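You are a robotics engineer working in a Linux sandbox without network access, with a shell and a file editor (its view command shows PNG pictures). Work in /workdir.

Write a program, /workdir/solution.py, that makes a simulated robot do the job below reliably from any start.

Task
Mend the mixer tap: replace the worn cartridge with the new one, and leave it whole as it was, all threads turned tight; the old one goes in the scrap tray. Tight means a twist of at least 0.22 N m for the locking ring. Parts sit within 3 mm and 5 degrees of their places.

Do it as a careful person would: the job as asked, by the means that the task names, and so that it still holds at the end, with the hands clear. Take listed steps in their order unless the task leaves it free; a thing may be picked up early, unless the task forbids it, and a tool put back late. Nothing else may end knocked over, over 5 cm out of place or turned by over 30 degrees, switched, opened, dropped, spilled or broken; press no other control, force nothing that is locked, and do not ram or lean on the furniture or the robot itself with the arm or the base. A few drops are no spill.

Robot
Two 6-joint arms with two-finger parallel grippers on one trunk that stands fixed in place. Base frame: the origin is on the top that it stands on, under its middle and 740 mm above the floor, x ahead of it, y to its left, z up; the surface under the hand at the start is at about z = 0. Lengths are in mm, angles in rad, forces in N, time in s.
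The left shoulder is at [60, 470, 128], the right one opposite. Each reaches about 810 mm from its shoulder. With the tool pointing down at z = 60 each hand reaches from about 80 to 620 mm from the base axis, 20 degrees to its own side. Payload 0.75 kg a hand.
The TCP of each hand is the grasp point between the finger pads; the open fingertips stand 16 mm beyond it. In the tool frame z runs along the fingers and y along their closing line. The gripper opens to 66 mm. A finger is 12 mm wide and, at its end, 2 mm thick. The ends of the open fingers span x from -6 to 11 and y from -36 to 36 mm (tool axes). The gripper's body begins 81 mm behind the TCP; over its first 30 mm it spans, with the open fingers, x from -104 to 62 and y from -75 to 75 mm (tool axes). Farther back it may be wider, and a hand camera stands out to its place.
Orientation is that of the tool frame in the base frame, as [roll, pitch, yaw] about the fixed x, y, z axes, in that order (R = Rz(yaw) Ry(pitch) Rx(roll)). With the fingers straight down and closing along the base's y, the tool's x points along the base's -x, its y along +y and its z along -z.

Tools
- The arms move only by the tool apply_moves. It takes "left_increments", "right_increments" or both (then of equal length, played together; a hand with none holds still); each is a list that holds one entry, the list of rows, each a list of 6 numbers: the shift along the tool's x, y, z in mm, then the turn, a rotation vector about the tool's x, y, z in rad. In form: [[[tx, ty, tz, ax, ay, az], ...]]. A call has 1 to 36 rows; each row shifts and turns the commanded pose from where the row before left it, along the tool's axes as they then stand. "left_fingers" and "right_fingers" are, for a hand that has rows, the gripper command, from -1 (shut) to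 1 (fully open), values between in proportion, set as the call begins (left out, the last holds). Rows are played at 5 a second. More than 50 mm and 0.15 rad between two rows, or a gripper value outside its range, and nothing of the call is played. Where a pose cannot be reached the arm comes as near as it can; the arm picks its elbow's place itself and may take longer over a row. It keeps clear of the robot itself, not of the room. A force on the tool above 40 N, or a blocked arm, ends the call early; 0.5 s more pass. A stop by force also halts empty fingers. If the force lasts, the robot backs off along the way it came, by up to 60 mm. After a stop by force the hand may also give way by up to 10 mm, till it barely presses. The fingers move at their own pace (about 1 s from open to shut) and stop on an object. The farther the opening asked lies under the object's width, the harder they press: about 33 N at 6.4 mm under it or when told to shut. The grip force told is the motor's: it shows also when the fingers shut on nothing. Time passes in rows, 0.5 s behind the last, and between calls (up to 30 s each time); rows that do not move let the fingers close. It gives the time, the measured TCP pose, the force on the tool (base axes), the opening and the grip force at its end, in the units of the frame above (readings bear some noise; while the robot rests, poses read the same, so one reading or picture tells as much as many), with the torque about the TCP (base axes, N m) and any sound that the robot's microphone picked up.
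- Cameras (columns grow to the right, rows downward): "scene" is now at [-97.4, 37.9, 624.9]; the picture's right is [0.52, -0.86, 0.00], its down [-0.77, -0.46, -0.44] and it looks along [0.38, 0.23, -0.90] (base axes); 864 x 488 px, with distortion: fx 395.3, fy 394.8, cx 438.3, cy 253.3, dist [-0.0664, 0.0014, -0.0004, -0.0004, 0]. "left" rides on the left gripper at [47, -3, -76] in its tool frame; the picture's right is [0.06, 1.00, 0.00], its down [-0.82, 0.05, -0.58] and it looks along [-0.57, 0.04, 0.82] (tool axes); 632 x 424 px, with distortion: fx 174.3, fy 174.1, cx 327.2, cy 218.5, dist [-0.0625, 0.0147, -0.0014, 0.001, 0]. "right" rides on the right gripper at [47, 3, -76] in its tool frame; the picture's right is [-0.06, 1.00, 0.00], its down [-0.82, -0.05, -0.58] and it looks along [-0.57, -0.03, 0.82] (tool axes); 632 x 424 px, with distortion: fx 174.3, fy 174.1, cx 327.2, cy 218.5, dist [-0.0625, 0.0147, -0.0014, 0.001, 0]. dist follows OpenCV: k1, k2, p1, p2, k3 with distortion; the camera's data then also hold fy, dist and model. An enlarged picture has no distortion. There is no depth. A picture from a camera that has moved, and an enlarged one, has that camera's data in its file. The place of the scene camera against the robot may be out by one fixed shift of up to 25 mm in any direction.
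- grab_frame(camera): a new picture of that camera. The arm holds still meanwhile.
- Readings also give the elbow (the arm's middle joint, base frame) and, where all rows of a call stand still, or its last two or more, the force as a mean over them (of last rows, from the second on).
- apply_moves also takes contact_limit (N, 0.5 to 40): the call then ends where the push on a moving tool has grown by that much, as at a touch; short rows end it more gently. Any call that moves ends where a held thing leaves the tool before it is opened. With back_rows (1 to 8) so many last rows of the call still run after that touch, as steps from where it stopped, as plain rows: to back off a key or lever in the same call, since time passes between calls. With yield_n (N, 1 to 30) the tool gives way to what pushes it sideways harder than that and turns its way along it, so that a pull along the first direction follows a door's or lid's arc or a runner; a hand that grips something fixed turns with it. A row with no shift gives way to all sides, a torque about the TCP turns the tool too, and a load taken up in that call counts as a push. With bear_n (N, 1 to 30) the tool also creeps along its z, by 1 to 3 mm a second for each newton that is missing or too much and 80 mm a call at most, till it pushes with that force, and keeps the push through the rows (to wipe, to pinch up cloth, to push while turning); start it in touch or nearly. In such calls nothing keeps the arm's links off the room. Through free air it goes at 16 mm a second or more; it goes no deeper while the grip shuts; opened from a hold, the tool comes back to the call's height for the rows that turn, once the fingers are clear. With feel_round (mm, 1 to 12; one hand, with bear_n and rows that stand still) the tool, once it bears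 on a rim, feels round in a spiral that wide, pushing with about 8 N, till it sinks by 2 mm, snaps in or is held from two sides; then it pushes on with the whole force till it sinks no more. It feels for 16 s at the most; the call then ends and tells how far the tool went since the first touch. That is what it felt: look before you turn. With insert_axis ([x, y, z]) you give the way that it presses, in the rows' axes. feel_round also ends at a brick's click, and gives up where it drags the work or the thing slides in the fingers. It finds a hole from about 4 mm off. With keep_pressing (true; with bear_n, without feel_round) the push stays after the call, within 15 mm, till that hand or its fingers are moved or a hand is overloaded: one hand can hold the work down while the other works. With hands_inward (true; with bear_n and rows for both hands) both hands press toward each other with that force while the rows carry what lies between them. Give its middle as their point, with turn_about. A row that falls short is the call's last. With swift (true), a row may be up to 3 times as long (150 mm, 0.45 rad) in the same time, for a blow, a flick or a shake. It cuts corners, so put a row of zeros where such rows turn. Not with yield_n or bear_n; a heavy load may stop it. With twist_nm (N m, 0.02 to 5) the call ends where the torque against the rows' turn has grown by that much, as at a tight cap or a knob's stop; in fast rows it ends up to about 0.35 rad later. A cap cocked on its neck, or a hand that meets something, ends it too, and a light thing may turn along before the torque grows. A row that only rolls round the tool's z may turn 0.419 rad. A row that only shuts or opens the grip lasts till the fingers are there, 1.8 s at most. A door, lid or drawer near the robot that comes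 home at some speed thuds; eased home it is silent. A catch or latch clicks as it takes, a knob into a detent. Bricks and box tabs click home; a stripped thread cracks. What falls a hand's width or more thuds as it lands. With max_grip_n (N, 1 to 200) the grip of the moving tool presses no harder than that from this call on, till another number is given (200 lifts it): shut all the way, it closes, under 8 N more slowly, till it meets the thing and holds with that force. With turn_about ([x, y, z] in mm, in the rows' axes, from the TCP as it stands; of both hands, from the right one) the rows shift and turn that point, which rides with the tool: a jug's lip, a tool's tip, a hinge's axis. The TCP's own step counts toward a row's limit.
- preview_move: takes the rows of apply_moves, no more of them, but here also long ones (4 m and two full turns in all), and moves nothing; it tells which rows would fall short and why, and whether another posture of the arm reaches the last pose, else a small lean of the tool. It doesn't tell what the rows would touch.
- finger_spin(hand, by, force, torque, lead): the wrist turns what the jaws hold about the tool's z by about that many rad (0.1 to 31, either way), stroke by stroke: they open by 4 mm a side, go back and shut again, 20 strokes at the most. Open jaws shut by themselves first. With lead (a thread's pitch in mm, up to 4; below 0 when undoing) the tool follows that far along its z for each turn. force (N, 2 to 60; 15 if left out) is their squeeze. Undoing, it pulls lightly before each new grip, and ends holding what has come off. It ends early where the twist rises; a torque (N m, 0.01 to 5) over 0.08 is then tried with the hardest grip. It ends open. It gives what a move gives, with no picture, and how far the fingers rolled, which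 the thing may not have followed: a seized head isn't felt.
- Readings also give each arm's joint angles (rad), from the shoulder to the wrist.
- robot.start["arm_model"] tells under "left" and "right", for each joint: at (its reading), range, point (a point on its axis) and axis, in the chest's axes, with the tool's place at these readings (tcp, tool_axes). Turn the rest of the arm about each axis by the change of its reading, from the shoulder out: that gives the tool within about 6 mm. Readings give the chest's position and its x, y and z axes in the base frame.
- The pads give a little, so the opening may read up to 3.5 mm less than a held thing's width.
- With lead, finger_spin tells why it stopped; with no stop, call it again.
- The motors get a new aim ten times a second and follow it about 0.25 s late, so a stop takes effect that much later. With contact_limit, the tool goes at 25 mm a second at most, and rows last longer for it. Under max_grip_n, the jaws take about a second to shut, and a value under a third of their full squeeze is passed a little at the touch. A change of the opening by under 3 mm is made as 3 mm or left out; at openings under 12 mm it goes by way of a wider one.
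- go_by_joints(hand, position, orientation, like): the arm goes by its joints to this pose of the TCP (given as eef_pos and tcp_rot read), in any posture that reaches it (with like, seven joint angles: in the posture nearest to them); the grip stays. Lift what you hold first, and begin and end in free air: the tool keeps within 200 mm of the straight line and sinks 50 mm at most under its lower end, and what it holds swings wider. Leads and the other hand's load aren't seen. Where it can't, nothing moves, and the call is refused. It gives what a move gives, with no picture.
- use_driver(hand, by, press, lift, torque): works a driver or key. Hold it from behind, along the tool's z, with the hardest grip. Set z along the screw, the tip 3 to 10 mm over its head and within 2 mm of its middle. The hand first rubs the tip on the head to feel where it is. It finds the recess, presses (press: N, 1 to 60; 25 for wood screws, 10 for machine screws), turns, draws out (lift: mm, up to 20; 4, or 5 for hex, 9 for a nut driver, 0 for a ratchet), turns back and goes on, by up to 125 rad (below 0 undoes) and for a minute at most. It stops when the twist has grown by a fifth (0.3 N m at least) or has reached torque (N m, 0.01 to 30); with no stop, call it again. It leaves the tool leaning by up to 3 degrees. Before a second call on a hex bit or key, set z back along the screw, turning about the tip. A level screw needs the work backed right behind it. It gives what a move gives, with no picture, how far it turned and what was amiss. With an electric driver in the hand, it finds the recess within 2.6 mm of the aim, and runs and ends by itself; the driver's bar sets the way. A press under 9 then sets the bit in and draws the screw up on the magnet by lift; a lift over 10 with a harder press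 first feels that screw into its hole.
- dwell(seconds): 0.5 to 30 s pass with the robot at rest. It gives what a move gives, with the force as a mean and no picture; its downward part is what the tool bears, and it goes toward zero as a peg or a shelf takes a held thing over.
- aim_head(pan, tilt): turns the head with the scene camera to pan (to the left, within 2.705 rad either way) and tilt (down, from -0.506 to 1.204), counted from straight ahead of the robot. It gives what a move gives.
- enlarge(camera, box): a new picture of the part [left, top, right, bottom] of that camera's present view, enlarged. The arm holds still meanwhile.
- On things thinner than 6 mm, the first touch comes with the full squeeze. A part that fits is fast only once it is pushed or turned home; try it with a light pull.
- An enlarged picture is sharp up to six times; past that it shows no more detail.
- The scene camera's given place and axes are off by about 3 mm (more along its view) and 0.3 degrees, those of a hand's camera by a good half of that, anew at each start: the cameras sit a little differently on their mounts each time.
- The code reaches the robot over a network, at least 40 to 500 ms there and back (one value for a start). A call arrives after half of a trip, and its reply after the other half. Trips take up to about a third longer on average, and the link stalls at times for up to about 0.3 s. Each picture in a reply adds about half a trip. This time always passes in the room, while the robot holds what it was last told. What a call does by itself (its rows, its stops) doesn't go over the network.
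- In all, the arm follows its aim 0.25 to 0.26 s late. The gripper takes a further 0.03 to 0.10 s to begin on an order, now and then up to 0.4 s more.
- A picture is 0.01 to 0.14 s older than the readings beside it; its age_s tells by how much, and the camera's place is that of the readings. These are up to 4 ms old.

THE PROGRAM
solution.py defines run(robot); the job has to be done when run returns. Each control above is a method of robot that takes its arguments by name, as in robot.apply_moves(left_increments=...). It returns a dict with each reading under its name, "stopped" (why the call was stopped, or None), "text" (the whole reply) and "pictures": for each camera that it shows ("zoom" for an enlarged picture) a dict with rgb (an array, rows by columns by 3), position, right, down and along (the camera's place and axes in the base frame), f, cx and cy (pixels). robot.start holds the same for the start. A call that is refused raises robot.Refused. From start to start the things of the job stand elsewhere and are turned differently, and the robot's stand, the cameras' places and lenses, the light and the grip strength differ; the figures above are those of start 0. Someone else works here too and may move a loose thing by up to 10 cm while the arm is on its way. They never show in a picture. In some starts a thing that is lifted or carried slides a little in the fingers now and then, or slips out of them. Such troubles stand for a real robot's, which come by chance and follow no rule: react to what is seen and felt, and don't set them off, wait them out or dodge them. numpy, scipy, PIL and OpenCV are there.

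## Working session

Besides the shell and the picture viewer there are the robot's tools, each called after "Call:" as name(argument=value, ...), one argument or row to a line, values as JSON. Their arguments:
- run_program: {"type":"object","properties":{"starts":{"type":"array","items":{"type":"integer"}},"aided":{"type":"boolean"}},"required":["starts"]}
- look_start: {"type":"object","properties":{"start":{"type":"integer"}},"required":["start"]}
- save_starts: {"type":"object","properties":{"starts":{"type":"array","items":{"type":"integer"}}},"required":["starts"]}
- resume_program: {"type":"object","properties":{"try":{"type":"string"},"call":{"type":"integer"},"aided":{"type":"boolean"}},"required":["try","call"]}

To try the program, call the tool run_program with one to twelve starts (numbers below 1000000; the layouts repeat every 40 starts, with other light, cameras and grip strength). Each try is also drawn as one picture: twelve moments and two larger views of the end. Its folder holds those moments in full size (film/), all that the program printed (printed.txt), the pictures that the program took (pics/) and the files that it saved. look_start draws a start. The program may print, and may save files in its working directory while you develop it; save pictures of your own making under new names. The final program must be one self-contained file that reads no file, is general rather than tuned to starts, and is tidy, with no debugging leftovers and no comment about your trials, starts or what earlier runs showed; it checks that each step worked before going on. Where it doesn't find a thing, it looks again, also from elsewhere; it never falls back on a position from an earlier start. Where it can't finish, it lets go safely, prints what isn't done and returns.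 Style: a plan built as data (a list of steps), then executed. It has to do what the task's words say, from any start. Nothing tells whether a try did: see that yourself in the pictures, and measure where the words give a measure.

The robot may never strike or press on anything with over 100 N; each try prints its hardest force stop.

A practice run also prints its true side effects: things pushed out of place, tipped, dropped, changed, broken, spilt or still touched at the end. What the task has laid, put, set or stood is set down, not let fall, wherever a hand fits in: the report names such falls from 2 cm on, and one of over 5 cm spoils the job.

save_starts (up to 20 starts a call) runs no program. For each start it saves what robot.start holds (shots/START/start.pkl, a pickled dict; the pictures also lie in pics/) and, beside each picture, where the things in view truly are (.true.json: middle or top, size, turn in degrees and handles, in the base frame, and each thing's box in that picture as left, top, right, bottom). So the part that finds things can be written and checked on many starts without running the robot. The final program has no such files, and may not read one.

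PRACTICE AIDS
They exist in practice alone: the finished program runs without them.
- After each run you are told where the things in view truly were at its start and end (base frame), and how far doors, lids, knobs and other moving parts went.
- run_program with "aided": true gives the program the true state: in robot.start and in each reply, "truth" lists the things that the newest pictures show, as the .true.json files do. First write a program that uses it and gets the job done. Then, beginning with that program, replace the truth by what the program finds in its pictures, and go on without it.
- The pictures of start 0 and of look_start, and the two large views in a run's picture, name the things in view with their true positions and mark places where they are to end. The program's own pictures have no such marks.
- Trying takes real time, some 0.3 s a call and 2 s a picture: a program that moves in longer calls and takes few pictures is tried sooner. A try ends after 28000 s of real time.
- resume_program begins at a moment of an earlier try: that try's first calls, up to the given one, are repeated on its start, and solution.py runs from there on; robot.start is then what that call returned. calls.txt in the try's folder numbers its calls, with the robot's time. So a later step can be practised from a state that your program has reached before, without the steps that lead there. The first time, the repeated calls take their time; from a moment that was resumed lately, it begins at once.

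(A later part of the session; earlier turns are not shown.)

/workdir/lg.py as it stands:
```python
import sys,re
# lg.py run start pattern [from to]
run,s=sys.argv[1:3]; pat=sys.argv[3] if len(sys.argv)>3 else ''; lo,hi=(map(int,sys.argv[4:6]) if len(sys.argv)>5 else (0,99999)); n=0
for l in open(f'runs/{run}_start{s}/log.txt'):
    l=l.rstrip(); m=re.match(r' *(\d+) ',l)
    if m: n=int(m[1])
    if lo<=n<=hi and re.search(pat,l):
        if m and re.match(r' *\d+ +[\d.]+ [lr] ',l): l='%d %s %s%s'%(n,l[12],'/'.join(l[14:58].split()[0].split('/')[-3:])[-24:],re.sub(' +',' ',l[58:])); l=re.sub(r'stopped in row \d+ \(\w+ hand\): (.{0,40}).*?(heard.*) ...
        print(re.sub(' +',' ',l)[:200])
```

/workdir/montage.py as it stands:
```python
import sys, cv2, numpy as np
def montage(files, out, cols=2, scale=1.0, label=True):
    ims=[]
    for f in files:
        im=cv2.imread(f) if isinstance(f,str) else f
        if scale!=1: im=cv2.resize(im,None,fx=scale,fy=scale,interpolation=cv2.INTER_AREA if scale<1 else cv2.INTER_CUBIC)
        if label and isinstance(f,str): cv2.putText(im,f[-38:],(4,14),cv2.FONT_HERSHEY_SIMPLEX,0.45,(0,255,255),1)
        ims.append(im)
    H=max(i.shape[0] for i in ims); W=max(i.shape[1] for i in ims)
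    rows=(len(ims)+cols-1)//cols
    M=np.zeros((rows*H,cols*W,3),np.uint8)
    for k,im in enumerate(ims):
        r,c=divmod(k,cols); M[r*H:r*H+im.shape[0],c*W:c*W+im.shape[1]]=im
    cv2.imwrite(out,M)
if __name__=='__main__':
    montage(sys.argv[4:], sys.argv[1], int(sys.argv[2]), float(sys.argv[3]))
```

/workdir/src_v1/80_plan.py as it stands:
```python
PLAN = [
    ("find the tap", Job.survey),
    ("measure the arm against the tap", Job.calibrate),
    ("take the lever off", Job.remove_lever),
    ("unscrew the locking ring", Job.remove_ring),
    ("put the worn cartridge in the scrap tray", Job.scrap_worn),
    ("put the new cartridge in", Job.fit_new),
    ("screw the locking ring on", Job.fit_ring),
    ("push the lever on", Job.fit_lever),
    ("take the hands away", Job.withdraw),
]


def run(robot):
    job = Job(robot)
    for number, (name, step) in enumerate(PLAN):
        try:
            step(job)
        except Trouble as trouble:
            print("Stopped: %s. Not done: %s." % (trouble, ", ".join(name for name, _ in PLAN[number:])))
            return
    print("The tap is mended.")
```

```bash
cd /workdir && sed -n 341,660p src/70_job.py; cat src/80_plan.py
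```

```text
        hand = self.hand
        self.grip_on_tap(part, 0)
        level = hand.tool[2, 3]
        for force in np.arange(1, 30, 1.5):
            hand.press(-force)
            if hand.tool[2, 3] > level + 2.5:
                return
        raise Trouble("the %s does not come off" % part.name)

    def unscrew(self):
        hand = self.hand
        rise = self.grip_on_tap(RING, -STROKE)
        for _ in range(8):
            start = hand.angles[5]
            for _ in range(3):
                turn = min(STROKE - hand.angles[5], 2 * STROKE / 3)
                hand.roll(-turn, 0, -PITCH * turn)
            rise = min(rise + PITCH * (hand.angles[5] - start), THREAD)
            if rise > THREAD - 0.6:
                level = hand.tool[2, 3]
                hand.move(raised(hand.tool, 8), 3)
                if hand.tool[2, 3] > level + 4.5:
                    return
            self.take_new_hold(-STROKE, rise)
        raise Trouble("the locking ring does not come off")

    def take_off(self, part):
        """Loosen a part and lift it clear of the tap."""
        hand = self.hand
        if part is RING:
            self.unscrew()
        else:
            self.pull_loose(part)
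        hand.part, self.places[part] = part, self.tap
        clear = upright([*self.tap[:2, 3], part.seat + part.clear], yaw_of(hand.tool @ hand.held))
        if not any(hand.move(clear @ inverse(hand.held), 3) or hand.width < 4 for _ in range(3)):
            raise Trouble("the %s is stuck on the tap" % part.name)
        self.check_hold(hand)

    def bring_over(self, part, gap):
        """Fetch a part and hold it exactly that far above its seat. Gives the tool's pose for the seated part."""
        hand = self.hand
        self.fetch(hand, part)
        if part is RING:
            yaws = [self.yaw_on_tap(STROKE) - yaw_of(inverse(hand.held))] if hand.held[2, 2] < -0.992 else []
        else:
            yaws = [0] if part is LEVER else [0, np.pi]
        seats = [self.seat(part) @ upright([0, 0, 0], yaw) for yaw in yaws]
        seats = [seat for seat in seats if all(hand.reaches(raised(seat, z) @ inverse(hand.held)) for z in (0, gap))]
        if not seats:
            raise Trouble("the %s cannot be brought to its seat in this grip" % part.name)
        seat = min(seats, key=lambda seat: abs(hand.true.solve(seat @ inverse(hand.held))[5]))
        if not self.carry(hand, raised(seat, gap + 6)):
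            raise Trouble("it cannot be seen how the %s lies in the fingers" % part.name)
        hand.settle(raised(seat, gap) @ inverse(hand.held), 0.4)
        return seat @ inverse(hand.held)

    def push(self, most):
        """Push harder and harder. True as soon as the part is heard to snap in."""
        hand, snapped = self.hand, False
        for force in np.arange(3, most + 1, 2):
            hand.press(force)
            snapped = "snap" in hand.heard
            if snapped:
                break
        hand.press(0)
        return snapped

    def leave_on_tap(self, part, play):
        self.places.pop(part, None)
        self.let_go(self.hand, part)
        if not self.is_seated(part, play):
            raise Trouble("the %s does not sit right" % part.name)

    def tighten(self, rise):
        """Turn the ring, which stands that far over its seat, down till the twist is there."""
        hand, turned = self.hand, 0.0
        for _ in range(150):
            if -hand.twist > TIGHT:
                return hand.press(0)
            left = rise / PITCH - turned
            if hand.angles[5] < 0.1 - STROKE or length((hand.tool - self.tap)[:2, 3]) > 3.5:
                self.take_new_hold(STROKE, max(left, 0) * PITCH)
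            before = hand.angles[5]
            if -hand.twist < 0.2:
                turn = min(np.clip(left - 1.8, 0.15, 0.9), before + STROKE, 0.04 + max(turned, 0))
                hand.roll(turn, 3, PITCH * turn, twist_nm=0.6)
            else:
                hand.roll(0.02)
            turned += before - hand.angles[5]
        raise Trouble("the locking ring does not get tight")

    def free_hands(self):
        """After trouble: put down what is carried, open the fingers and lift the hands."""
        for hand in self.hands:
            if hand.part is not None and hand.fingers(0) < 4:
                self.lose(hand.part, hand.tool)
                hand.part = None
            if hand.part is not None:
                hand.move(backed(hand.tool, np.clip(TRAVEL - 15 - hand.tool[2, 3], 0, 60)), 4)
                self.put_aside(hand, [hand])
            if hand.tool[2, 3] < TRAVEL - 30:
                hand.press(0)
                hand.fingers(min(hand.width + 20, 66))
                hand.move(backed(hand.tool, TRAVEL - 20 - hand.tool[2, 3]), 8)

    # -- fallen parts

    def likely_places(self, part):
        """Where a fallen part may lie, by what has changed on the table; the nearest to its fall first."""
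        self.finish()
        views, top = self.head.survey(), placed(self.tap, [0, 0, 160])
        self.see_tray(views)
        known = [(self.seat(LEVER), LEVER)] + [(pose, other) for other, pose in self.places.items() if other is not part]
        for view, (pose, other) in product(views, known):
            view.cover(balls_at(pose, other.balls))
        places, eye = [top], views[0].pose[:3, 3]
        for patch in self.table.newcomers(views):
            low, high = (patch + (eye - patch) * height / eye[2] for height in (18, BLOCK_TOP + 18))
            places.append(high if np.all(np.abs(placed(inverse(self.tap), high)[:2]) < BLOCK) else low)
        fall = self.places.get(part, self.tap)[:3, 3]
        return sorted(places, key=lambda place: length((place - fall)[:2]) + 100 * (place is top))[:6] + [fall + [0, 0, 18]]

    def see_fallen(self, hand, part, place):
        """The pose of a part that lies near a place, by pictures from several sides; or None."""
        if length(place[:2] - hand.chain.shoulder) > 630:
            return None
        self.use(hand)
        hand.fingers(66)
        matches = []
        for tool in self.over(hand, place, (-2.1, 0, 2.1)):
            hand.travel(tool, TRAVEL)
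            view = hand.look(around(place, 60 + part.middle[0]))
            if view.read(view.covered, place[None])[0] == 0:
                matches.append(FallenMatch(view, part))
        guesses = [guess for match in matches[:2] for guess in match.guesses(place, 45, 4)] if len(matches) > 1 else []
        score, pose = max((improved(matches, guess, (3, 2, 1.3, 0.8), 0.04) for guess in guesses), key=lambda fit: fit[0], default=(0, None))
        return pose if score > FALLEN_FIT else None

    def fallen_grips(self, hand, part, pose):
        """The tool poses in which the hand can take a fallen part; first those that let it be put on its foot."""
        floor, middle, found = part.lowest(pose), placed(pose, part.middle), []
        obstacles = np.vstack([self.obstacles(part)] + [balls_at(self.tray, RIM_BALLS)] * (self.tray is not None))
        gaps = length(obstacles[:, :3] - middle) - obstacles[:, 3]
        obstacles = obstacles[(gaps > 0) & (gaps < 300) & (obstacles[:, 2] > floor - 15)]
        obstacles = np.vstack([obstacles, balls_at(pose, part.spurs), [0, 0, -1e3, 0]])
        for waist, yaw, swing in product(part.waists, span(np.pi, 0.175), span(2.45, 0.1)):
            tool = backed(pointing_down([0, 0, waist], yaw) @ frame([0, 0, 0], rotation([0, swing, 0])), 6)
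            grip = pose @ tool
            slant = np.arccos(np.clip(-grip[2, 2], -1, 1))
            if slant > (0.87 if hand is self.hand else 0.35) or hand_height(grip) < floor + 1:
                continue
            landing = part.landing(inverse(tool))
            gap = min(clearance(grip, 66, obstacles), hand_height(grip) - floor, hand_height(landing @ tool), 5)
            if gap > 0.5:
                lean = np.arccos(np.clip(landing[2, 2], -1, 1))
                found.append((gap - 12 * lean - 2 * slant - 6 * abs(grip[2, 1]) - 0.1 * placed(landing, part.middle)[2], grip))
        return (grip for grip in best_first(found)
                if all(clearance(raised(backed(grip, 55), z), 66, obstacles) > 5 for z in range(0, 200, 40))
                and hand.reaches(grip, 0.08) and hand.gets_to(backed(grip, 55), TRAVEL))

    def turn_over(self, hand, part, pose):
        """Take a fallen part and put it down on its foot, or else on its side in a better place. False if it is out of reach."""
        grip = next(self.fallen_grips(hand, part, pose), None)
        if grip is None:
            return False
        hand.travel(backed(grip, 55), TRAVEL)
        middle = placed(pose, part.middle)
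        seen = improved([FallenMatch(hand.look(around(middle, 60 + part.middle[0])), part)], pose, (6, 4, 2, 1.3, 0.8), 0.01)[1]
        shift = frame(placed(seen, part.middle) - middle)
        hand.move(backed(shift @ grip, 45))
        hand.settle(backed(shift @ grip, 40), 1.0)
        if not hand.lower(shift @ grip, 3, slanting=True):
            hand.settle(shift @ grip, 1.0)
        hand.press(0)
        if hand.fingers(0) < 25:
            raise Trouble("the fingers missed the %s" % part.name)
        hand.part, hand.held = part, inverse(hand.tool) @ shift @ pose
        hand.move(raised(hand.tool, 10), 3)
        hand.move(backed(hand.tool, 50))
        self.put_aside(hand, [self.hand, hand])
        return True

    def stand_up(self, part):
        """Find a fallen part and handle it till it is seen to stand on its foot."""
        for _ in range(5):
            for place, hand in product(self.likely_places(part), (self.hand, self.other(self.hand))):
                pose = self.see_fallen(hand, part, place)
                if pose is not None and pose[2, 2] > 0.97 and pose[2, 3] < BLOCK_TOP + 12:
                    self.places[part] = upright([*pose[:2, 3], BLOCK_TOP * (pose[2, 3] > 25)], yaw_of(pose))
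                    return self.fallen.remove(part)
                if pose is not None and self.turn_over(hand, part, pose):
                    break
            else:
                raise Trouble("the %s has fallen where it cannot be seen or reached" % part.name)
        raise Trouble("the %s does not stay on its foot" % part.name)

    # -- the steps of the plan

    def find_tap(self):
        views = self.head.survey()
        self.tap, score = max(map(find_block, views), key=lambda sighting: sighting[1])
        if score < 0.85:
            raise Trouble("the tap is not in sight")
        hub = placed(self.tap, [0, 0, HUB_TOP])
        close = self.head.look(around(hub, 70))
        mark = find_mark(close, hub, 70)
        if mark is not None:
            self.tap = at_height(mark_pose(close, mark, HUB_TOP), 0)
        able = [hand for hand in self.hands if hand.reaches(pointing_down(hub + [0, 0, 20], hand.yaw_for(hub, 0)))]
        if not able:
            raise Trouble("neither arm reaches the tap")
        goal = self.tray if self.see_tray(views) else self.tap
        self.hand = min(able, key=lambda hand: length(goal[:2, 3] - hand.chain.shoulder))

    def calibrate(self):
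        self.finish()
        hand, calibration, overviews = self.hand, Calibration(self.hand), self.head.survey()
        calibration.origin = self.tap
        for wrist, aside, height in [(0, 0, 255), (-2.1, 20, 236), (0, 20, 236), (2.1, 20, 236),
                                     (1, 0, 250), (-1, 10, 250), (2.8, 0, 240)]:
            middle = calibration.tap[:3, 3]
            yaw = hand.yaw_for(middle, wrist)
            hand.travel(pointing_down(middle + rotation([0, 0, yaw]) @ [-aside / 2, aside, height], yaw), height)
            if not calibration.fingers:
                calibration.add_fingers(hand.look(finger_edges(hand.width)[0]))
            calibration.add_tap(hand.look(np.vstack([around(middle + [0, 0, BLOCK_TOP], 105), around(middle + [0, 0, HUB_TOP], 30)])))
            if calibration.agreeing() >= 4:
                break
        else:
            raise Trouble("the pictures of the tap do not agree")
        self.head.shift = calibration.tap[:3, 3] - self.tap[:3, 3]
        for view in overviews:
            view.pose = frame(self.head.shift) @ view.pose
        self.tap = calibration.tap
        self.table = Table(overviews, self.tap)

    def find_new(self):
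        pose = self.spot(self.hand, NEW, self.tap, 260)
        if pose is None:
            self.search(self.hand, NEW)
        else:
            self.places[NEW] = pose

    def remove(self, part):
        if self.is_on_tap(part):
            self.take_off(part)
        elif part in self.fallen:
            self.stand_up(part)
        if self.hand.part is part:
            self.put_aside(self.hand, [self.hand])

    def scrap_worn(self):
        if self.tray is None and not self.see_tray(self.head.survey()):
            raise Trouble("the scrap tray is not in sight")
        for _ in range(5):
            plain = inverse(WORN.grip_at(np.eye(4), 0))
            able = [hand for hand in (self.hand, self.other(self.hand)) if self.stance(hand, WORN, plain, self.tray_places()) is not None]
            if not able:
                raise Trouble("the scrap tray cannot be reached")
            hand = able[0]
            self.fetch(hand, WORN)
            pose = self.stance(hand, WORN, hand.held, self.tray_places())
            if pose is None:
                raise Trouble("the scrap tray cannot be reached in this grip")
            self.carry(hand, raised(pose, 45))
            if not self.see_tray_under(hand):
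                hand.move(at_height(hand.tool, TRAVEL - 10))
                if not self.see_tray_under(hand):
                    self.see_tray(self.head.survey())
            elif self.in_tray(pose, 32):
                self.set_down(hand, pose)
                self.see_tray_under(hand)
                if self.in_tray(self.places[WORN], 15):
                    return
        raise Trouble("the worn cartridge is not in the scrap tray")

    def fit_new(self):
        hand = self.hand
        if self.is_on_tap(NEW) and self.is_seated(NEW, 4.5):
            return
        tool = self.bring_over(NEW, 38)
        hand.lower(raised(tool, 1), 2, 10)
        self.push(7)
        if hand.tool[2, 3] > tool[2, 3] + 5.5:
            raise Trouble("the new cartridge does not go in")
        self.leave_on_tap(NEW, 4.5)

    def fit_ring(self):
        hand = self.hand
        if self.is_on_tap(RING) and self.is_seated(RING, 1.5):
            rise = self.grip_on_tap(RING, STROKE)
        else:
            tool, rise = self.bring_over(RING, 55), THREAD
            hand.lower(tool, 2.5, 6)
            if hand.tool[2, 3] > tool[2, 3] + THREAD + 4:
                raise Trouble("the locking ring does not go over the cartridge")
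            hand.part = None
            del self.places[RING]
        self.tighten(rise)
        self.leave_on_tap(RING, 1.5)

    def fit_lever(self):
        tool = self.bring_over(LEVER, 30)
        self.hand.lower(raised(tool, 2), 2.5, 10)
        if not self.push(33):
            raise Trouble("the lever does not snap on")
        self.leave_on_tap(LEVER, 2)

    def finish(self):
        for hand in self.hands:
            self.withdraw(hand)


PLAN = [
    ("find the tap", Job.find_tap),
    ("measure the arm against the tap", Job.calibrate),
    ("find the new cartridge", Job.find_new),
    ("pull the lever off and put it aside", Job.remove, LEVER),
    ("unscrew the locking ring and put it aside", Job.remove, RING),
    ("pull the worn cartridge out and put it in the scrap tray", Job.scrap_worn),
    ("put the new cartridge in", Job.fit_new),
    ("screw the locking ring tight", Job.fit_ring),
    ("push the lever on", Job.fit_lever),
    ("take the hands away", Job.finish),
]
ATTEMPTS = 4


def attempt(robot, action, *arguments):
    """Do an action. False, with the reason printed, if it ran into trouble."""
    try:
        action(*arguments)
        return True
    except (Trouble, robot.Refused) as trouble:
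        print("Trouble: %s." % trouble)
        return False


def run(robot):
    job = Job(robot)
    for number, (_, step, *arguments) in enumerate(PLAN):
        for _ in range(ATTEMPTS):
            if attempt(robot, step, job, *arguments):
                break
            attempt(robot, job.free_hands)
        else:
            attempt(robot, job.finish)
            print("Not done: %s." % "; ".join(name for name, *_ in PLAN[number:]))
            return
    print("The tap is mended.")
```

```bash
cd /workdir && cat dev_tail.py dev_drop.py off.py t2.py
```

```text
# ================= development harness (not part of the final program)
import pickle as _pickle, sys as _sys, time as _time, traceback as _tb
np.set_printoptions(precision=2, suppress=True, linewidth=200)
_log = open('log.txt', 'w'); _G = {'n': 0, 'truth': {}, 'clock': 0, 'views': [], 'job': None, 'matches': []}
def log(*a): print(*a, file=_log, flush=True)
def _who(skip=2):
    names = []; f = _sys._getframe(skip)
    while f and f.f_code.co_name not in ('run', '_run', '<module>', 'attempt'):
        names.append(f.f_code.co_name); f = f.f_back
    return '/'.join(n for n in names[::-1] if not n.startswith('_') and not n.startswith('<'))
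class _Rec:
    def __init__(s, robot):
        s._r = robot; s.start = robot.start; s.Refused = robot.Refused; s.f = open('rec.pkl', 'wb'); s.keep('start', {}, robot.start, '')
    def keep(s, name, kw, r, who):
        d = {k: v for k, v in r.items() if k != 'pictures'}
        d['pictures'] = {c: {k: v for k, v in p.items() if k != 'rgb'} for c, p in r.get('pictures', {}).items()}
        _pickle.dump((name, kw, d, who), s.f); s.f.flush(); _G['clock'] = r.get('clock', _G['clock']); _G['reply'] = r
        if r.get('truth') and name not in ('apply_moves',):
            tr = r['truth']; lists = [tr] if isinstance(tr, list) else [v['things'] if isinstance(v, dict) else v for v in tr.values()]
            for L in lists:
                for t in L:
                    if isinstance(t, dict) and 'centre' in t: _G['truth'][t['name']] = t
    def __getattr__(s, name):
        def call(**kw):
            r = getattr(s._r, name)(**kw); _G['n'] += 1; s.keep(name, kw, r, _who())
            if name == 'preview_move' and 'every row is in reach' not in r['text']: log('   preview:', r['text'][:300])
            return r
        return call
_play0 = Hand._play
def _play(self, rows, **options):
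    ok = _play0(self, rows, **options); t = self.tool; job = _G['job']; p = t[:3, 3]
    if job.tap is not None and length(p[:2] - job.tap[:2, 3]) < 40: p = placed(inverse(job.tap), p)
    log('%4d %6.1f %s %-44s p%7.1f%7.1f%7.1f tilt%4.1f q6%5.2f F%5.1f%5.1f%6.1f tw%5.2f w%5.1f %s %s' % (_G['n'], _G['clock'], self.side[0], _who()[-44:], *p, np.degrees(np.arccos(min(1, -t[2, 2]))), self.angles[5], *self.force, self.twist, self.width, self.stopped or '', self.heard[:90]))
    return ok
Hand._play = _play
_look0 = Eye.look
def _look(self, points=None):
    view = _look0(self, points); job = _G['job']; hand = self if isinstance(self, Hand) else None; view.n = _G['n']
    _G['views'].append(dict(n=_G['n'], who=_who(2), pose=view.pose, angles=view.angles, tool=hand and hand.tool, width=hand and hand.width, mount=hand and hand.mount, side=self.side, truth=dict(_G['truth']), tap=job.tap, wood=self.wood, places={p.name: v for p, v in job.places.items()}, held=hand and hand.held))
    _pickle.dump(_G['views'], open('views.pkl', 'wb')); log('%4d        picture %s %s' % (_G['n'], self.side, _who(2)))
    return view
Eye.look = _look
def _wrap(name):
    f0 = getattr(Match, name)
    def _f(self, *a):
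        t = _time.process_time(); self.share = 0; pose = f0(self, *a); guess = a[0] if name == 'standing' else a[0] @ a[1]
        _G['matches'].append(dict(n=self.view.n, kind=name, part=self.part.name, args=a, pose=pose, share=self.share, who=_who(2))); _pickle.dump(_G['matches'], open('matches.pkl', 'wb'))
        text = 'none'
        if pose is not None:
            d = inverse(guess) @ pose; text = 'at %s off %s turn %s' % (pose[:3, 3].round(1), d[:3, 3].round(1), np.degrees(rotation_vector(d)).round(1))
            if _who(2).endswith('on_tap'): d = inverse(_G['job'].seat(self.part)) @ pose; text = 'seat %s turn %s' % (d[:3, 3].round(1), np.degrees(rotation_vector(d)).round(1))
            if name == 'in_fingers': text += ' held %s' % (inverse(a[0]) @ pose)[:3, 3].round(1)
        log('%4d        MATCH %s %s share %.2f %s (%.1f s)' % (self.view.n, _who(2), self.part.name, self.share, text, _time.process_time() - t))
        return pose
    setattr(Match, name, _f)
_wrap('standing'); _wrap('in_fingers')
_init0 = Job.__init__
def _init(self, robot): _G['job'] = self; _init0(self, robot)
Job.__init__ = _init
_ag0 = Calibration.agreeing
def _ag(c):
    a = _ag0(c)
    if len(c.sights) >= 4: log('CAL dq', np.degrees(c.values[:5]), 'mount', c.values[5:8], np.degrees(c.values[8:11]), 'lift %.1f' % c.values[14], 'tap', c.tap[:2, 3], '%.1f' % np.degrees(yaw_of(c.tap)), 'agree', a, len(c.sights))
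    return a
Calibration.agreeing = _ag
_ref0 = Match.refine
def _ref(self, *a):
    pose, share = _ref0(self, *a); self.share = max(getattr(self, 'share', 0), share); return pose, share
Match.refine = _ref
_tray0 = Job.see_tray
def _tray(self, views):
    ok = _tray0(self, views); log('TRAY', len(views), ok, None if self.tray is None else (self.tray[:2, 3], round(np.degrees(yaw_of(self.tray))))); return ok
Job.see_tray = _tray
_ti0 = Trouble.__init__
def _ti(self, *a): _ti0(self, *a); log('%4d        TROUBLE %s: %s' % (_G['n'], _who(2), a[0]))
Trouble.__init__ = _ti
_run0 = run
def run(robot):
    t = _time.time()
    try: _run0(_Rec(robot))
    except Exception: log(_tb.format_exc()); print(_tb.format_exc()[-600:])
    print('calls', _G['n'], 'clock', _G['clock'], 'real %.0f' % (_time.time() - t), 'MB', __import__('resource').getrusage(0).ru_maxrss // 1024)

# ================= development: drop parts on purpose and let the program recover them
_rng = np.random.default_rng(int(_time.time() * 1000) % 100000)
TRUE_NAMES = {'lever': 'tap lever'}
def true_of(job, part):
    t = _G['truth'].get(TRUE_NAMES.get(part.name, part.name)); place = np.array(t['centre'], float); place[:2] += job.tap[:2, 3] - _G['tap0']
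    return place, t.get('tilt')
def drop(job, part):
    hand = job.hand
    if part in job.fallen: return
    job.fetch(hand, part)
    if length((hand.tool - job.tap)[:2, 3]) < 20 and _rng.random() < 0.25:
        place = np.r_[job.tap[:2, 3] + _rng.normal(0, 12, 2), 0]; height = TRAVEL; tilt = 0.1
    else:
        places = list(job.parking(part, [hand])); place = places[_rng.integers(len(places))]; height = _rng.uniform(120, 220); tilt = _rng.uniform(0.2, 0.6)
    tool = pointing_down([*place[:2], height], hand.yaw_for(place, _rng.uniform(-1.5, 1.5))) @ frame([0, 0, 0], rotation(np.r_[unit(_rng.normal(0, 1, 2)) * tilt, 0]))
    hand.travel(tool, TRAVEL)
    hand.fingers(66); hand.robot.dwell(seconds=1.5); log('DROP', part.name, place, height, tilt)
    job.lose(part, hand.tool); hand.part = None
    hand.travel(pointing_down([*place[:2], TRAVEL + 10], hand.yaw_for(place, 0)), TRAVEL + 10)
def recover(job, part):
    for k in range(2):
        try:
            if not job.is_on_tap(part): job.stand_up(part)
            print('RECOVERED', part.name, true_of(job, part)[1], _G['clock']); return
        except Trouble as t:
            print('recover:', t); attempt(job.hand.robot, job.free_hands)
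    print('LOST', part.name, *true_of(job, part))
def note_tap(job): _G['tap0'] = np.array(_G['truth']['locking ring']['centre'][:2], float)
_lp0 = Job.likely_places
def _lp(self, part):
    places = _lp0(self, part); log('%4d LIKELY %s' % (_G['n'], part.name), *[p.round() for p in places], 'TRUE', *true_of(self, part)); return places
Job.likely_places = _lp
_im0 = improved
def improved(matches, pose, steps, turn):
    score, new = _im0(matches, pose, steps, turn)
    if isinstance(matches[0], FallenMatch):
        _G['matches'].append(dict(n=matches[-1].view.n, ns=[m.view.n for m in matches], kind='fallen', part=matches[0].part.name, args=(pose, steps, turn), pose=new, share=score, who=_who(2))); _pickle.dump(_G['matches'], open('matches.pkl', 'wb'))
        _G['best'] = max(_G.get('best', 0), score)
        if len(matches) == 1: log('%4d CLOSE score %.2f shift %s' % (_G['n'], score, placed(new, matches[0].part.middle) - placed(pose, matches[0].part.middle)))
    return score, new
_sf0 = Job.see_fallen
def _sf(self, hand, part, place):
    _G['best'] = 0; t = _time.process_time(); pose = _sf0(self, hand, part, place); true, tilt = true_of(self, part)
    text = 'none' if pose is None else 'at %s tilt %.0f low %.1f err %s' % (pose[:3, 3].round(), np.degrees(np.arccos(np.clip(pose[2, 2], -1, 1))), part.lowest(pose), (placed(pose, [38, 0, 22.5] if part is LEVER else [0, 0, part.height / 2]) - true).round())
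    if _G['best']: log('%4d SEEN %s %s near %s score %.2f %s TRUE %s %s (%.0f s)' % (_G['n'], hand.side, part.name, place.round(), _G['best'], text, true.round(), tilt, _time.process_time() - t))
    return pose
Job.see_fallen = _sf
_fg0 = Job.fallen_grips
def _fg(self, hand, part, pose):
    for grip in _fg0(self, hand, part, pose):
        tool = inverse(pose) @ grip
        log('%4d GRIP slant %.0f side %.0f swing %.0f lean %.0f height %.1f q %s' % (_G['n'], *np.degrees(np.arccos(np.clip([-grip[2, 2], np.sqrt(1 - grip[2, 1] ** 2), -tool[2, 2], part.landing(inverse(tool))[2, 2]], -1, 1))), hand_height(grip) - part.lowest(pose), hand.true.solve(grip))); yield grip
    log('%4d NO GRIP' % _G['n'])
Job.fallen_grips = _fg
PLAN[3:] = [('note', note_tap)] + [step for part in (LEVER, RING, WORN, NEW) for step in (('drop', drop, part), ('recover', recover, part))]
ATTEMPTS = 2
"""offline helpers: loads the program's parts into this namespace"""
import glob,json,pickle,sys,os
for _f in sorted(glob.glob('/workdir/src/[1-8]*.py')): exec(compile(open(_f).read(),_f,'exec'))
from scipy.optimize import least_squares
from plot import panel,save
from montage import montage
np.set_printoptions(precision=2, suppress=True, linewidth=190)
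def load(path):
    path=path.replace('.png','').replace('.json',''); d=json.load(open(path+'.json')); d['rgb']=cv2.imread(path+'.png')[:,:,::-1].copy(); return d
def recs(run):
    out=[]; f=open(f'/workdir/runs/{run}/rec.pkl','rb')
    while True:
        try: out.append(pickle.load(f))
        except (EOFError,pickle.UnpicklingError): return out
class Stub:
    def __init__(s,start): s.start=start
def shot(s): return pickle.load(open(f'/workdir/shots/{s}/start.pkl','rb'))
def things(s): return {t['name']:t for c in ('scene','left','right') for t in json.load(open(f'/workdir/shots/{s}/pics/000_{c}.true.json'))['things']}
def draw(view,sets,box=None,scale=1.5,gamma=0.7,text=''):
    x0,y0,x1,y1=box or (0,0,*view.size); c=cv2.resize(view.rgb[y0:y1,x0:x1,::-1],None,fx=scale,fy=scale,interpolation=cv2.INTER_CUBIC); c=np.clip(255*(c/255.)**gamma,0,255).astype(np.uint8)
    for uv,col in zip(sets,[(0,255,0),(0,0,255),(255,0,255),(255,255,0),(0,255,255)]*5):
        for u,v in (np.reshape(uv,(-1,2))-[x0,y0]+.5)*scale-.5:
            if 0<=u<c.shape[1] and 0<=v<c.shape[0]: cv2.circle(c,(int(round(u)),int(round(v))),1,col,-1)
    cv2.putText(c,text,(4,16),0,0.5,(0,255,255),1)
    return c
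def views(run):
    V=pickle.load(open(f'/workdir/runs/{run}/views.pkl','rb')); files=sorted((f for f in glob.glob(f'/workdir/runs/{run}/pics/*.png') if not os.path.basename(f).startswith('000')),key=lambda f:int(os.path.basename(f).split('_')[0]))
    R=[(n,r) for n,(name,kw,r,who) in enumerate(recs(run)) if name in('grab_frame','enlarge')]
    assert len(R)==len(files),(len(R),len(files)); byn={n:f for (n,r),f in zip(R,files)}
    for v in V:
        v['file']=byn[v['n']]; v['run']=run
    return V
def as_view_old(v):
    view=View(load(v['file']),v['pose']); view.angles=v['angles']; return view
class _H: pass
def as_view(v):
    view=View(load(v['file']),v['pose']); view.angles=v['angles']; wood=v['wood'] if 'wood' in v else v['woods'][v['side']]
    view.colours=Colours(view.rgb,wood); view.n=v['n']
    if v['side']!='scene':
        h=_H(); h.width=v['width']; h.mount=v['mount']; view.covered=finger_mask(view,h)
    return view
def overlay(view,part,pose,size=400,text=''):
    m=Match(view,part); uv=[view.pixels(placed(pose,m._visible(pose,e)[0])) for e in (m._round_edges(pose),part.corners)]; c=view.pixels(part.bounds(pose,8)); lo=np.clip(c.min(0)-15,0,view.size-20).astype(int); hi=np.clip(c.max(0)+15,lo+20,view.size).astype(int)
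    return draw(view,uv,(*lo,*hi),size/(hi-lo).max(),text=text)
PARTS={p.name:p for p in (LEVER,RING,WORN,NEW)}
def job_of(run, upto=10**6, side=None):
    """rebuilds a Job from a recorded run (true chains uncorrected)"""
    R=recs(run); V=views(run); start=dict(R[0][2]); 
    for c in start['pictures']: start['pictures'][c]['rgb']=cv2.imread(f'/workdir/runs/{run}/pics/000_{c}.png')[:,:,::-1] if os.path.exists(f'/workdir/runs/{run}/pics/000_{c}.png') else np.zeros((424,632,3),np.uint8)
    job=Job(Stub(start)); V=[v for v in V if v['n']<=upto]; last=V[-1]; job.tap=last['tap']; job.places={PARTS[k]:v for k,v in last['places'].items()}
    ov=[v for v in V if v['side']=='scene' and v['who'].startswith('calibrate')]; later=[v for v in views(run) if v['side']=='scene' and v['n']>ov[-1]['n']]
    shift=later[0]['pose'][:3,3]-load(later[0]['file'])['position'] if later else np.zeros(3); ov=[as_view(v) for v in ov][::-1]
    for view in ov: view.pose=frame(shift)@view.pose
    job.table=Table(ov,job.tap)
    job.hand=job.hands[[v for v in V if v['side']!='scene'][0]['side']=='right']
    return job
def photos(*runs):
    """(run, part, truth, whole view record, zoom view record) of fallen parts"""
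    import re,ast
    out=[]
    for d in sorted(d for r in runs for d in glob.glob(f'/workdir/runs/{r}_*')):
        run=os.path.basename(d); V={v['n']:v for v in views(run)}; truth=None
        for l in open(d+'/log.txt'):
            if l.startswith('TRUE'): truth=ast.literal_eval(l[5:])
            m=re.match(r'PHOTO (.*) (\d+)$',l)
            if m and int(m[2])+1 in V: out.append((run,PARTS[m[1]],truth,V[int(m[2])],V[int(m[2])+1]))
    return out
# offline test of fallen_pose on logged sightings: t2.py runs regex
from off import *
import time,re
from multiprocessing import Pool
def sightings(runs):
    out=[]
    for d in sorted(d for r in runs for d in glob.glob(f'/workdir/runs/{r}_*')):
        run=os.path.basename(d); M=[m for m in pickle.load(open(d+'/matches.pkl','rb')) if m['kind']=='fallen' and m['who'].count('see_fallen')]
        for l in open(d+'/log.txt'):
            m=re.match(r' *(\d+) SEEN (\w+) (.*) near \[(.*?)\].*TRUE \[(.*?)\] (\S+)',l)
            if m:
                ns=[k['ns'] for k in M if k['n']<=int(m[1])][-1]; v=lambda s:np.array(s.replace('-',' -').split(),float)
                out.append((run,m[2],m[3],v(m[4]),v(m[5]),m[6],ns))
    return out
def one(a):
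    run,side,part,place,true,tt,ns=a; part=PARTS[part]; V={v['n']:v for v in views(run)}; main=[v for v in V.values() if v['side']!='scene'][0]['side']
    floor,slack=(140,25) if place[2]>100 else (place[2]-18,3 if side==main else 8)
    t0=time.time(); M=[FallenMatch(as_view(V[n]),part,floor,slack) for n in ns]; F=[]
    for m in M:
        def rec(p,t,f=m.improved): r=f(p,t); F.append(r); return r
        m.improved=rec
    score,pose=fallen_pose(M,part.attitudes,place,45); k=len(M); H=[(np.mean([f[0] for f in F[i:i+k]]),F[i:i+k]) for i in range(0,len(F),k)]; best=max(H,key=lambda h:h[0])[1]
    rival=max([s for s,f in H if not part.alike(f[0][1][:3,:3],pose[:3,:3])],default=0); mids=np.array([placed(p,part.middle) for _,p in best])
    c=placed(pose,[38,0,22.5] if part is LEVER else [0,0,part.height/2]); tilt=np.degrees(np.arccos(np.clip(pose[2,2],-1,1))); real=length((true-place)[:2])<50 and abs(true[2]-place[2])<30
    text=f"{'TRUE ' if real else 'false'} {run[-3:]} {ns[-1]:4d} {part.name[:5]} {side[0]}{k} z{place[2]:.0f} t{tt}/{tilt:.0f} sc{score:.2f} rival {rival:.2f} spread {length(mids-mids.mean(0)).max():.0f} col {np.mean([m.colouring(p[None])[0] for m,(_,p) in zip(M,best)]):.2f}"+(f" d{(c-true).round()}" if real else '')
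    ims=[]
    for m,(s,p) in zip(M,best):
        view=m.view; uv=view.pixels(placed(p,list(m._contour(p))[0])); mid=view.pixels(placed(p,part.middle)); r=min((75 if part is LEVER else 48)/m.grain(p),210); mid=np.clip(mid,r,view.size-r)
        ims.append(cv2.resize(draw(view,[uv],(*(mid-r).astype(int),*(mid+r).astype(int)),230/(2*r),text=f"{run[-3:]} {view.n} t{tt}/{tilt:.0f} {s:.2f}"),(230,230)))
    return text,ims
if __name__=='__main__':
    S=[a for a in sightings(sys.argv[1].split(',')) if re.search(sys.argv[2],f"{a[0]} {a[6][-1]} {a[1]} {a[2]} {'true' if length((a[4]-a[3])[:2])<50 and abs(a[4][2]-a[3][2])<30 else 'false'} t{a[5]}")]
    with Pool(2) as pool: out=pool.map(one,S)
    for t,_ in sorted(out,key=lambda o:(o[0][:5],o[0][15:20])): print(t)
    montage([im for _,ims in out for im in ims][:36],'v/a.png',6)
```

```bash
cd /workdir && for s in 160 161 162 163 164 165; do echo "== $s"; python3 lg.py 026 $s 'DROP|TROUBLE|GRIP|out of reach|STOP' | cut -c1-170 | head -24; done
```

```text
== 160
DROP lever [120. 230. 0.] 161.44429237824806 0.33742791581926496
 97 GRIP slant 41 side 1 swing 138 lean 90 height 29.6 q [ 1.23 -0.19 2.71 1.04 0.9 0.79]
 164 GRIP slant 2 side 0 swing 97 lean 90 height 12.8 q [ 1.27 0.2 2.02 -0.02 0.91 -2.7 ]
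 204 TROUBLE recover/stand_up/turn_over/put_aside/set_down: the lever did not come down on its foot
 229 TROUBLE free_hands/put_aside/set_down: the lever did not come down on its foot
 280 TROUBLE recover/stand_up: the lever has fallen where it cannot be seen or reached
 291 TROUBLE free_hands/put_aside/carry/travel: the left arm was stopped on its way (stopped in row 18 (right hand): the force on the tool passed its limit at 84 N (the r
DROP locking ring [339. 11.26 0. ] 232.0 0.1
 403 GRIP slant 13 side 6 swing 52 lean 10 height 16.3 q [1.01 0.46 1.11 0.12 1.4 2.12]
DROP worn cartridge [323.2 11.28 0. ] 232.0 0.1
 553 GRIP slant 2 side 1 swing 92 lean 90 height 6.4 q [ 1.34 0.77 1.05 -0.04 1.36 2.47]
 613 GRIP slant 33 side 3 swing 57 lean 16 height 6.3 q [ 0.78 -0.11 2.58 0.72 0.97 0.9 ]
DROP new cartridge [220. 290. 0.] 171.8417451894958 0.4338223055980452
 748 NO GRIP
== 161
DROP lever [280. 370. 0.] 172.33421256042126 0.44770700025902155
 87 GRIP slant 46 side 2 swing 138 lean 90 height 18.2 q [0.47 0.3 2.12 0.34 1.51 0.27]
 151 GRIP slant 37 side 10 swing 57 lean 16 height 6.2 q [0.67 0.17 2.28 1.27 0.46 1. ]
DROP locking ring [300. 410. 0.] 180.90176831188396 0.46994402877544683
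 295 GRIP slant 37 side 0 swing 138 lean 90 height 11.1 q [ 0.59 0.12 2.36 -1.07 0.67 -1.2 ]
 367 GRIP slant 50 side 3 swing 132 lean 90 height 4.4 q [ 0.29 0.16 2.49 0.67 1.27 -2.76]
 424 GRIP slant 33 side 4 swing 57 lean 16 height 10.7 q [ 1.03 0.26 2.06 -0.5 1.22 2.19]
DROP worn cartridge [340. 410. 0.] 135.8694739303112 0.2134332995817713
 541 GRIP slant 37 side 1 swing 52 lean 10 height 8.1 q [ 0.84 0.15 2.31 -0.7 1.06 -0.81]
DROP new cartridge [360. 470. 0.] 142.93612327580757 0.2245937224514044
 645 GRIP slant 49 side 0 swing 40 lean 0 height 4.2 q [-0.75 0.2 2.39 1. 1.13 -2.6 ]
== 162
DROP lever [ 60. 170. 0.] 156.6884464883944 0.3459911192565207
 79 NO GRIP
 125 TROUBLE recover/stand_up: the lever has fallen where it cannot be seen or reached
 141 NO GRIP
 195 TROUBLE recover/stand_up: the lever has fallen where it cannot be seen or reached
DROP locking ring [360. 510. 0.] 179.58344246942733 0.4920337134489763
DROP worn cartridge [500. 410. 0.] 164.37026599182795 0.3467283672293937
 320 GRIP slant 4 side 3 swing 92 lean 90 height 5.7 q [ 0.13 0.61 1.35 0.03 1.21 -0.22]
 376 GRIP slant 50 side 3 swing 40 lean 0 height 2.6 q [-0.14 0.21 2.39 1.52 0.78 -2.49]
DROP new cartridge [260. 630. 0.] 122.66685969839024 0.5615976471322326
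 506 NO GRIP
== 163
DROP lever [420. 410. 0.] 156.4054936395613 0.2512791262089632
 90 GRIP slant 1 side 1 swing 97 lean 90 height 12.9 q [ 0.03 0.16 2.07 -0.03 0.94 -0.12]
 158 GRIP slant 39 side 6 swing 57 lean 16 height 10.0 q [ 0.89 -0.17 2.68 -1.3 0.58 -1.27]
DROP locking ring [280. 510. 0.] 172.0313259211607 0.251574849077761
 298 GRIP slant 47 side 3 swing 40 lean 0 height 12.3 q [-0.33 0.47 1.82 0.08 1.67 -2.93]
 360 GRIP slant 43 side 1 swing 138 lean 90 height 5.3 q [1.43 0.32 2.08 0.43 1.38 0.48]
 421 GRIP slant 47 side 1 swing 40 lean 0 height 13.2 q [ 1.42 0.33 2.08 0.49 1.42 -2.67]
 480 GRIP slant 42 side 3 swing 132 lean 90 height 5.6 q [ 0.48 0.27 2.16 -1.18 0.77 2.15]
 545 GRIP slant 48 side 4 swing 40 lean 0 height 11.3 q [ 1.43 0.33 2.08 0.48 1.44 -2.56]
 588 TROUBLE recover/stand_up: the locking ring does not stay on its foot
 608 GRIP slant 43 side 0 swing 138 lean 90 height 6.5 q [1.48 0.34 2.03 0.36 1.43 0.44]
 669 GRIP slant 48 side 5 swing 40 lean 0 height 10.9 q [ 1.4 0.31 2.13 0.52 1.4 -2.75]
 728 GRIP slant 42 side 1 swing 138 lean 90 height 6.7 q [1.45 0.32 2.07 0.4 1.39 0.49]
 788 GRIP slant 44 side 13 swing 46 lean 5 height 5.8 q [-0.09 0.7 1.37 0.43 1.69 -2.83]
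 851 GRIP slant 42 side 0 swing 138 lean 90 height 9.3 q [1.48 0.3 2.1 0.36 1.39 0.44]
 866 TROUBLE recover/stand_up/turn_over: the fingers missed the locking ring
DROP worn cartridge [300. 530. 0.] 155.16184953323776 0.303863667599793
 928 GRIP slant 3 side 2 swing 92 lean 90 height 5.8 q [-0.27 -0.21 2.54 -0.13 0.85 2.92]
 993 GRIP slant 38 side 4 swing 52 lean 10 height 5.9 q [-0.14 0.17 2.27 1.08 0.58 1.13]
DROP new cartridge [360. 490. 0.] 148.39641264784572 0.27579052002043636
1111 GRIP slant 32 side 1 swing 57 lean 16 height 7.3 q [ 0.56 0.1 2.31 -0.61 1.11 -0.66]
== 164
DROP lever [-80. 270. 0.] 167.84957139508805 0.2431969759969424
 96 GRIP slant 2 side 1 swing 86 lean 90 height 12.8 q [ 1.95 -0.41 2.7 -0.03 0.91 -0.02]
113 l turn_over/lower/nudge p -1.0 315.7 19.0 tilt 2.0 q6-0.03 F 0.9 -1.6 6.3 tw 0.00 w 66.1 out of reach
 142 TROUBLE recover/stand_up/turn_over/put_aside/set_down: the lever did not come down on its foot
 166 TROUBLE free_hands/put_aside/set_down: the lever did not come down on its foot
 212 TROUBLE recover/stand_up: the lever has fallen where it cannot be seen or reached
DROP locking ring [-120. 130. 0.] 128.83758934387774 0.2761861194706603
DROP worn cartridge [360. 350. 0.] 192.2800505302899 0.4271201141838512
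 404 GRIP slant 49 side 2 swing 40 lean 0 height 3.2 q [ 1.06 0.05 2.65 -1.49 0.82 2.46]
 448 TROUBLE recover/stand_up/turn_over/put_aside/set_down: the worn cartridge did not come down on its foot
 476 TROUBLE free_hands/put_aside/set_down: the worn cartridge did not come down on its foot
 551 TROUBLE recover/stand_up: the worn cartridge has fallen where it cannot be seen or reached
DROP new cartridge [480. 390. 0.] 186.29506952999236 0.5737961742490204
== 165
DROP lever [140. 50. 0.] 172.00635689372393 0.32403736169796926
 88 GRIP slant 43 side 3 swing 138 lean 90 height 16.5 q [ 1.37 0.53 1.67 -0.29 1.65 -0.53]
 149 GRIP slant 35 side 2 swing 57 lean 16 height 11.4 q [0.97 0.06 2.39 1.05 0.58 1.24]
DROP locking ring [380. 490. 0.] 182.83932294957722 0.5098700899032822
 276 GRIP slant 46 side 4 swing 46 lean 5 height 11.2 q [-0.09 0.09 2.48 1.61 0.59 -2.34]
DROP worn cartridge [400. 450. 0.] 152.2968796497961 0.21528224275918761
 382 GRIP slant 34 side 3 swing 57 lean 16 height 6.3 q [ 0.56 0. 2.51 -1.01 0.69 -1.31]
DROP new cartridge [ 60. 230. 0.] 162.61919667219348 0.4176772564344939
 498 GRIP slant 25 side 0 swing 57 lean 16 height 6.5 q [ 2.31 -0.34 2.74 -0.65 0.79 1.75]
510 l turn_over/lower/nudge p -1.8 298.2 60.9 tilt25.6 q6 1.70 F -0.8 2.4 7.5 tw-0.02 w 65.6 out of reach
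 512 TROUBLE recover/stand_up/turn_over: the fingers missed the new cartridge
 534 GRIP slant 25 side 4 swing 57 lean 16 height 4.4 q [ 2.24 -0.29 2.7 -0.63 0.79 1.61]
```

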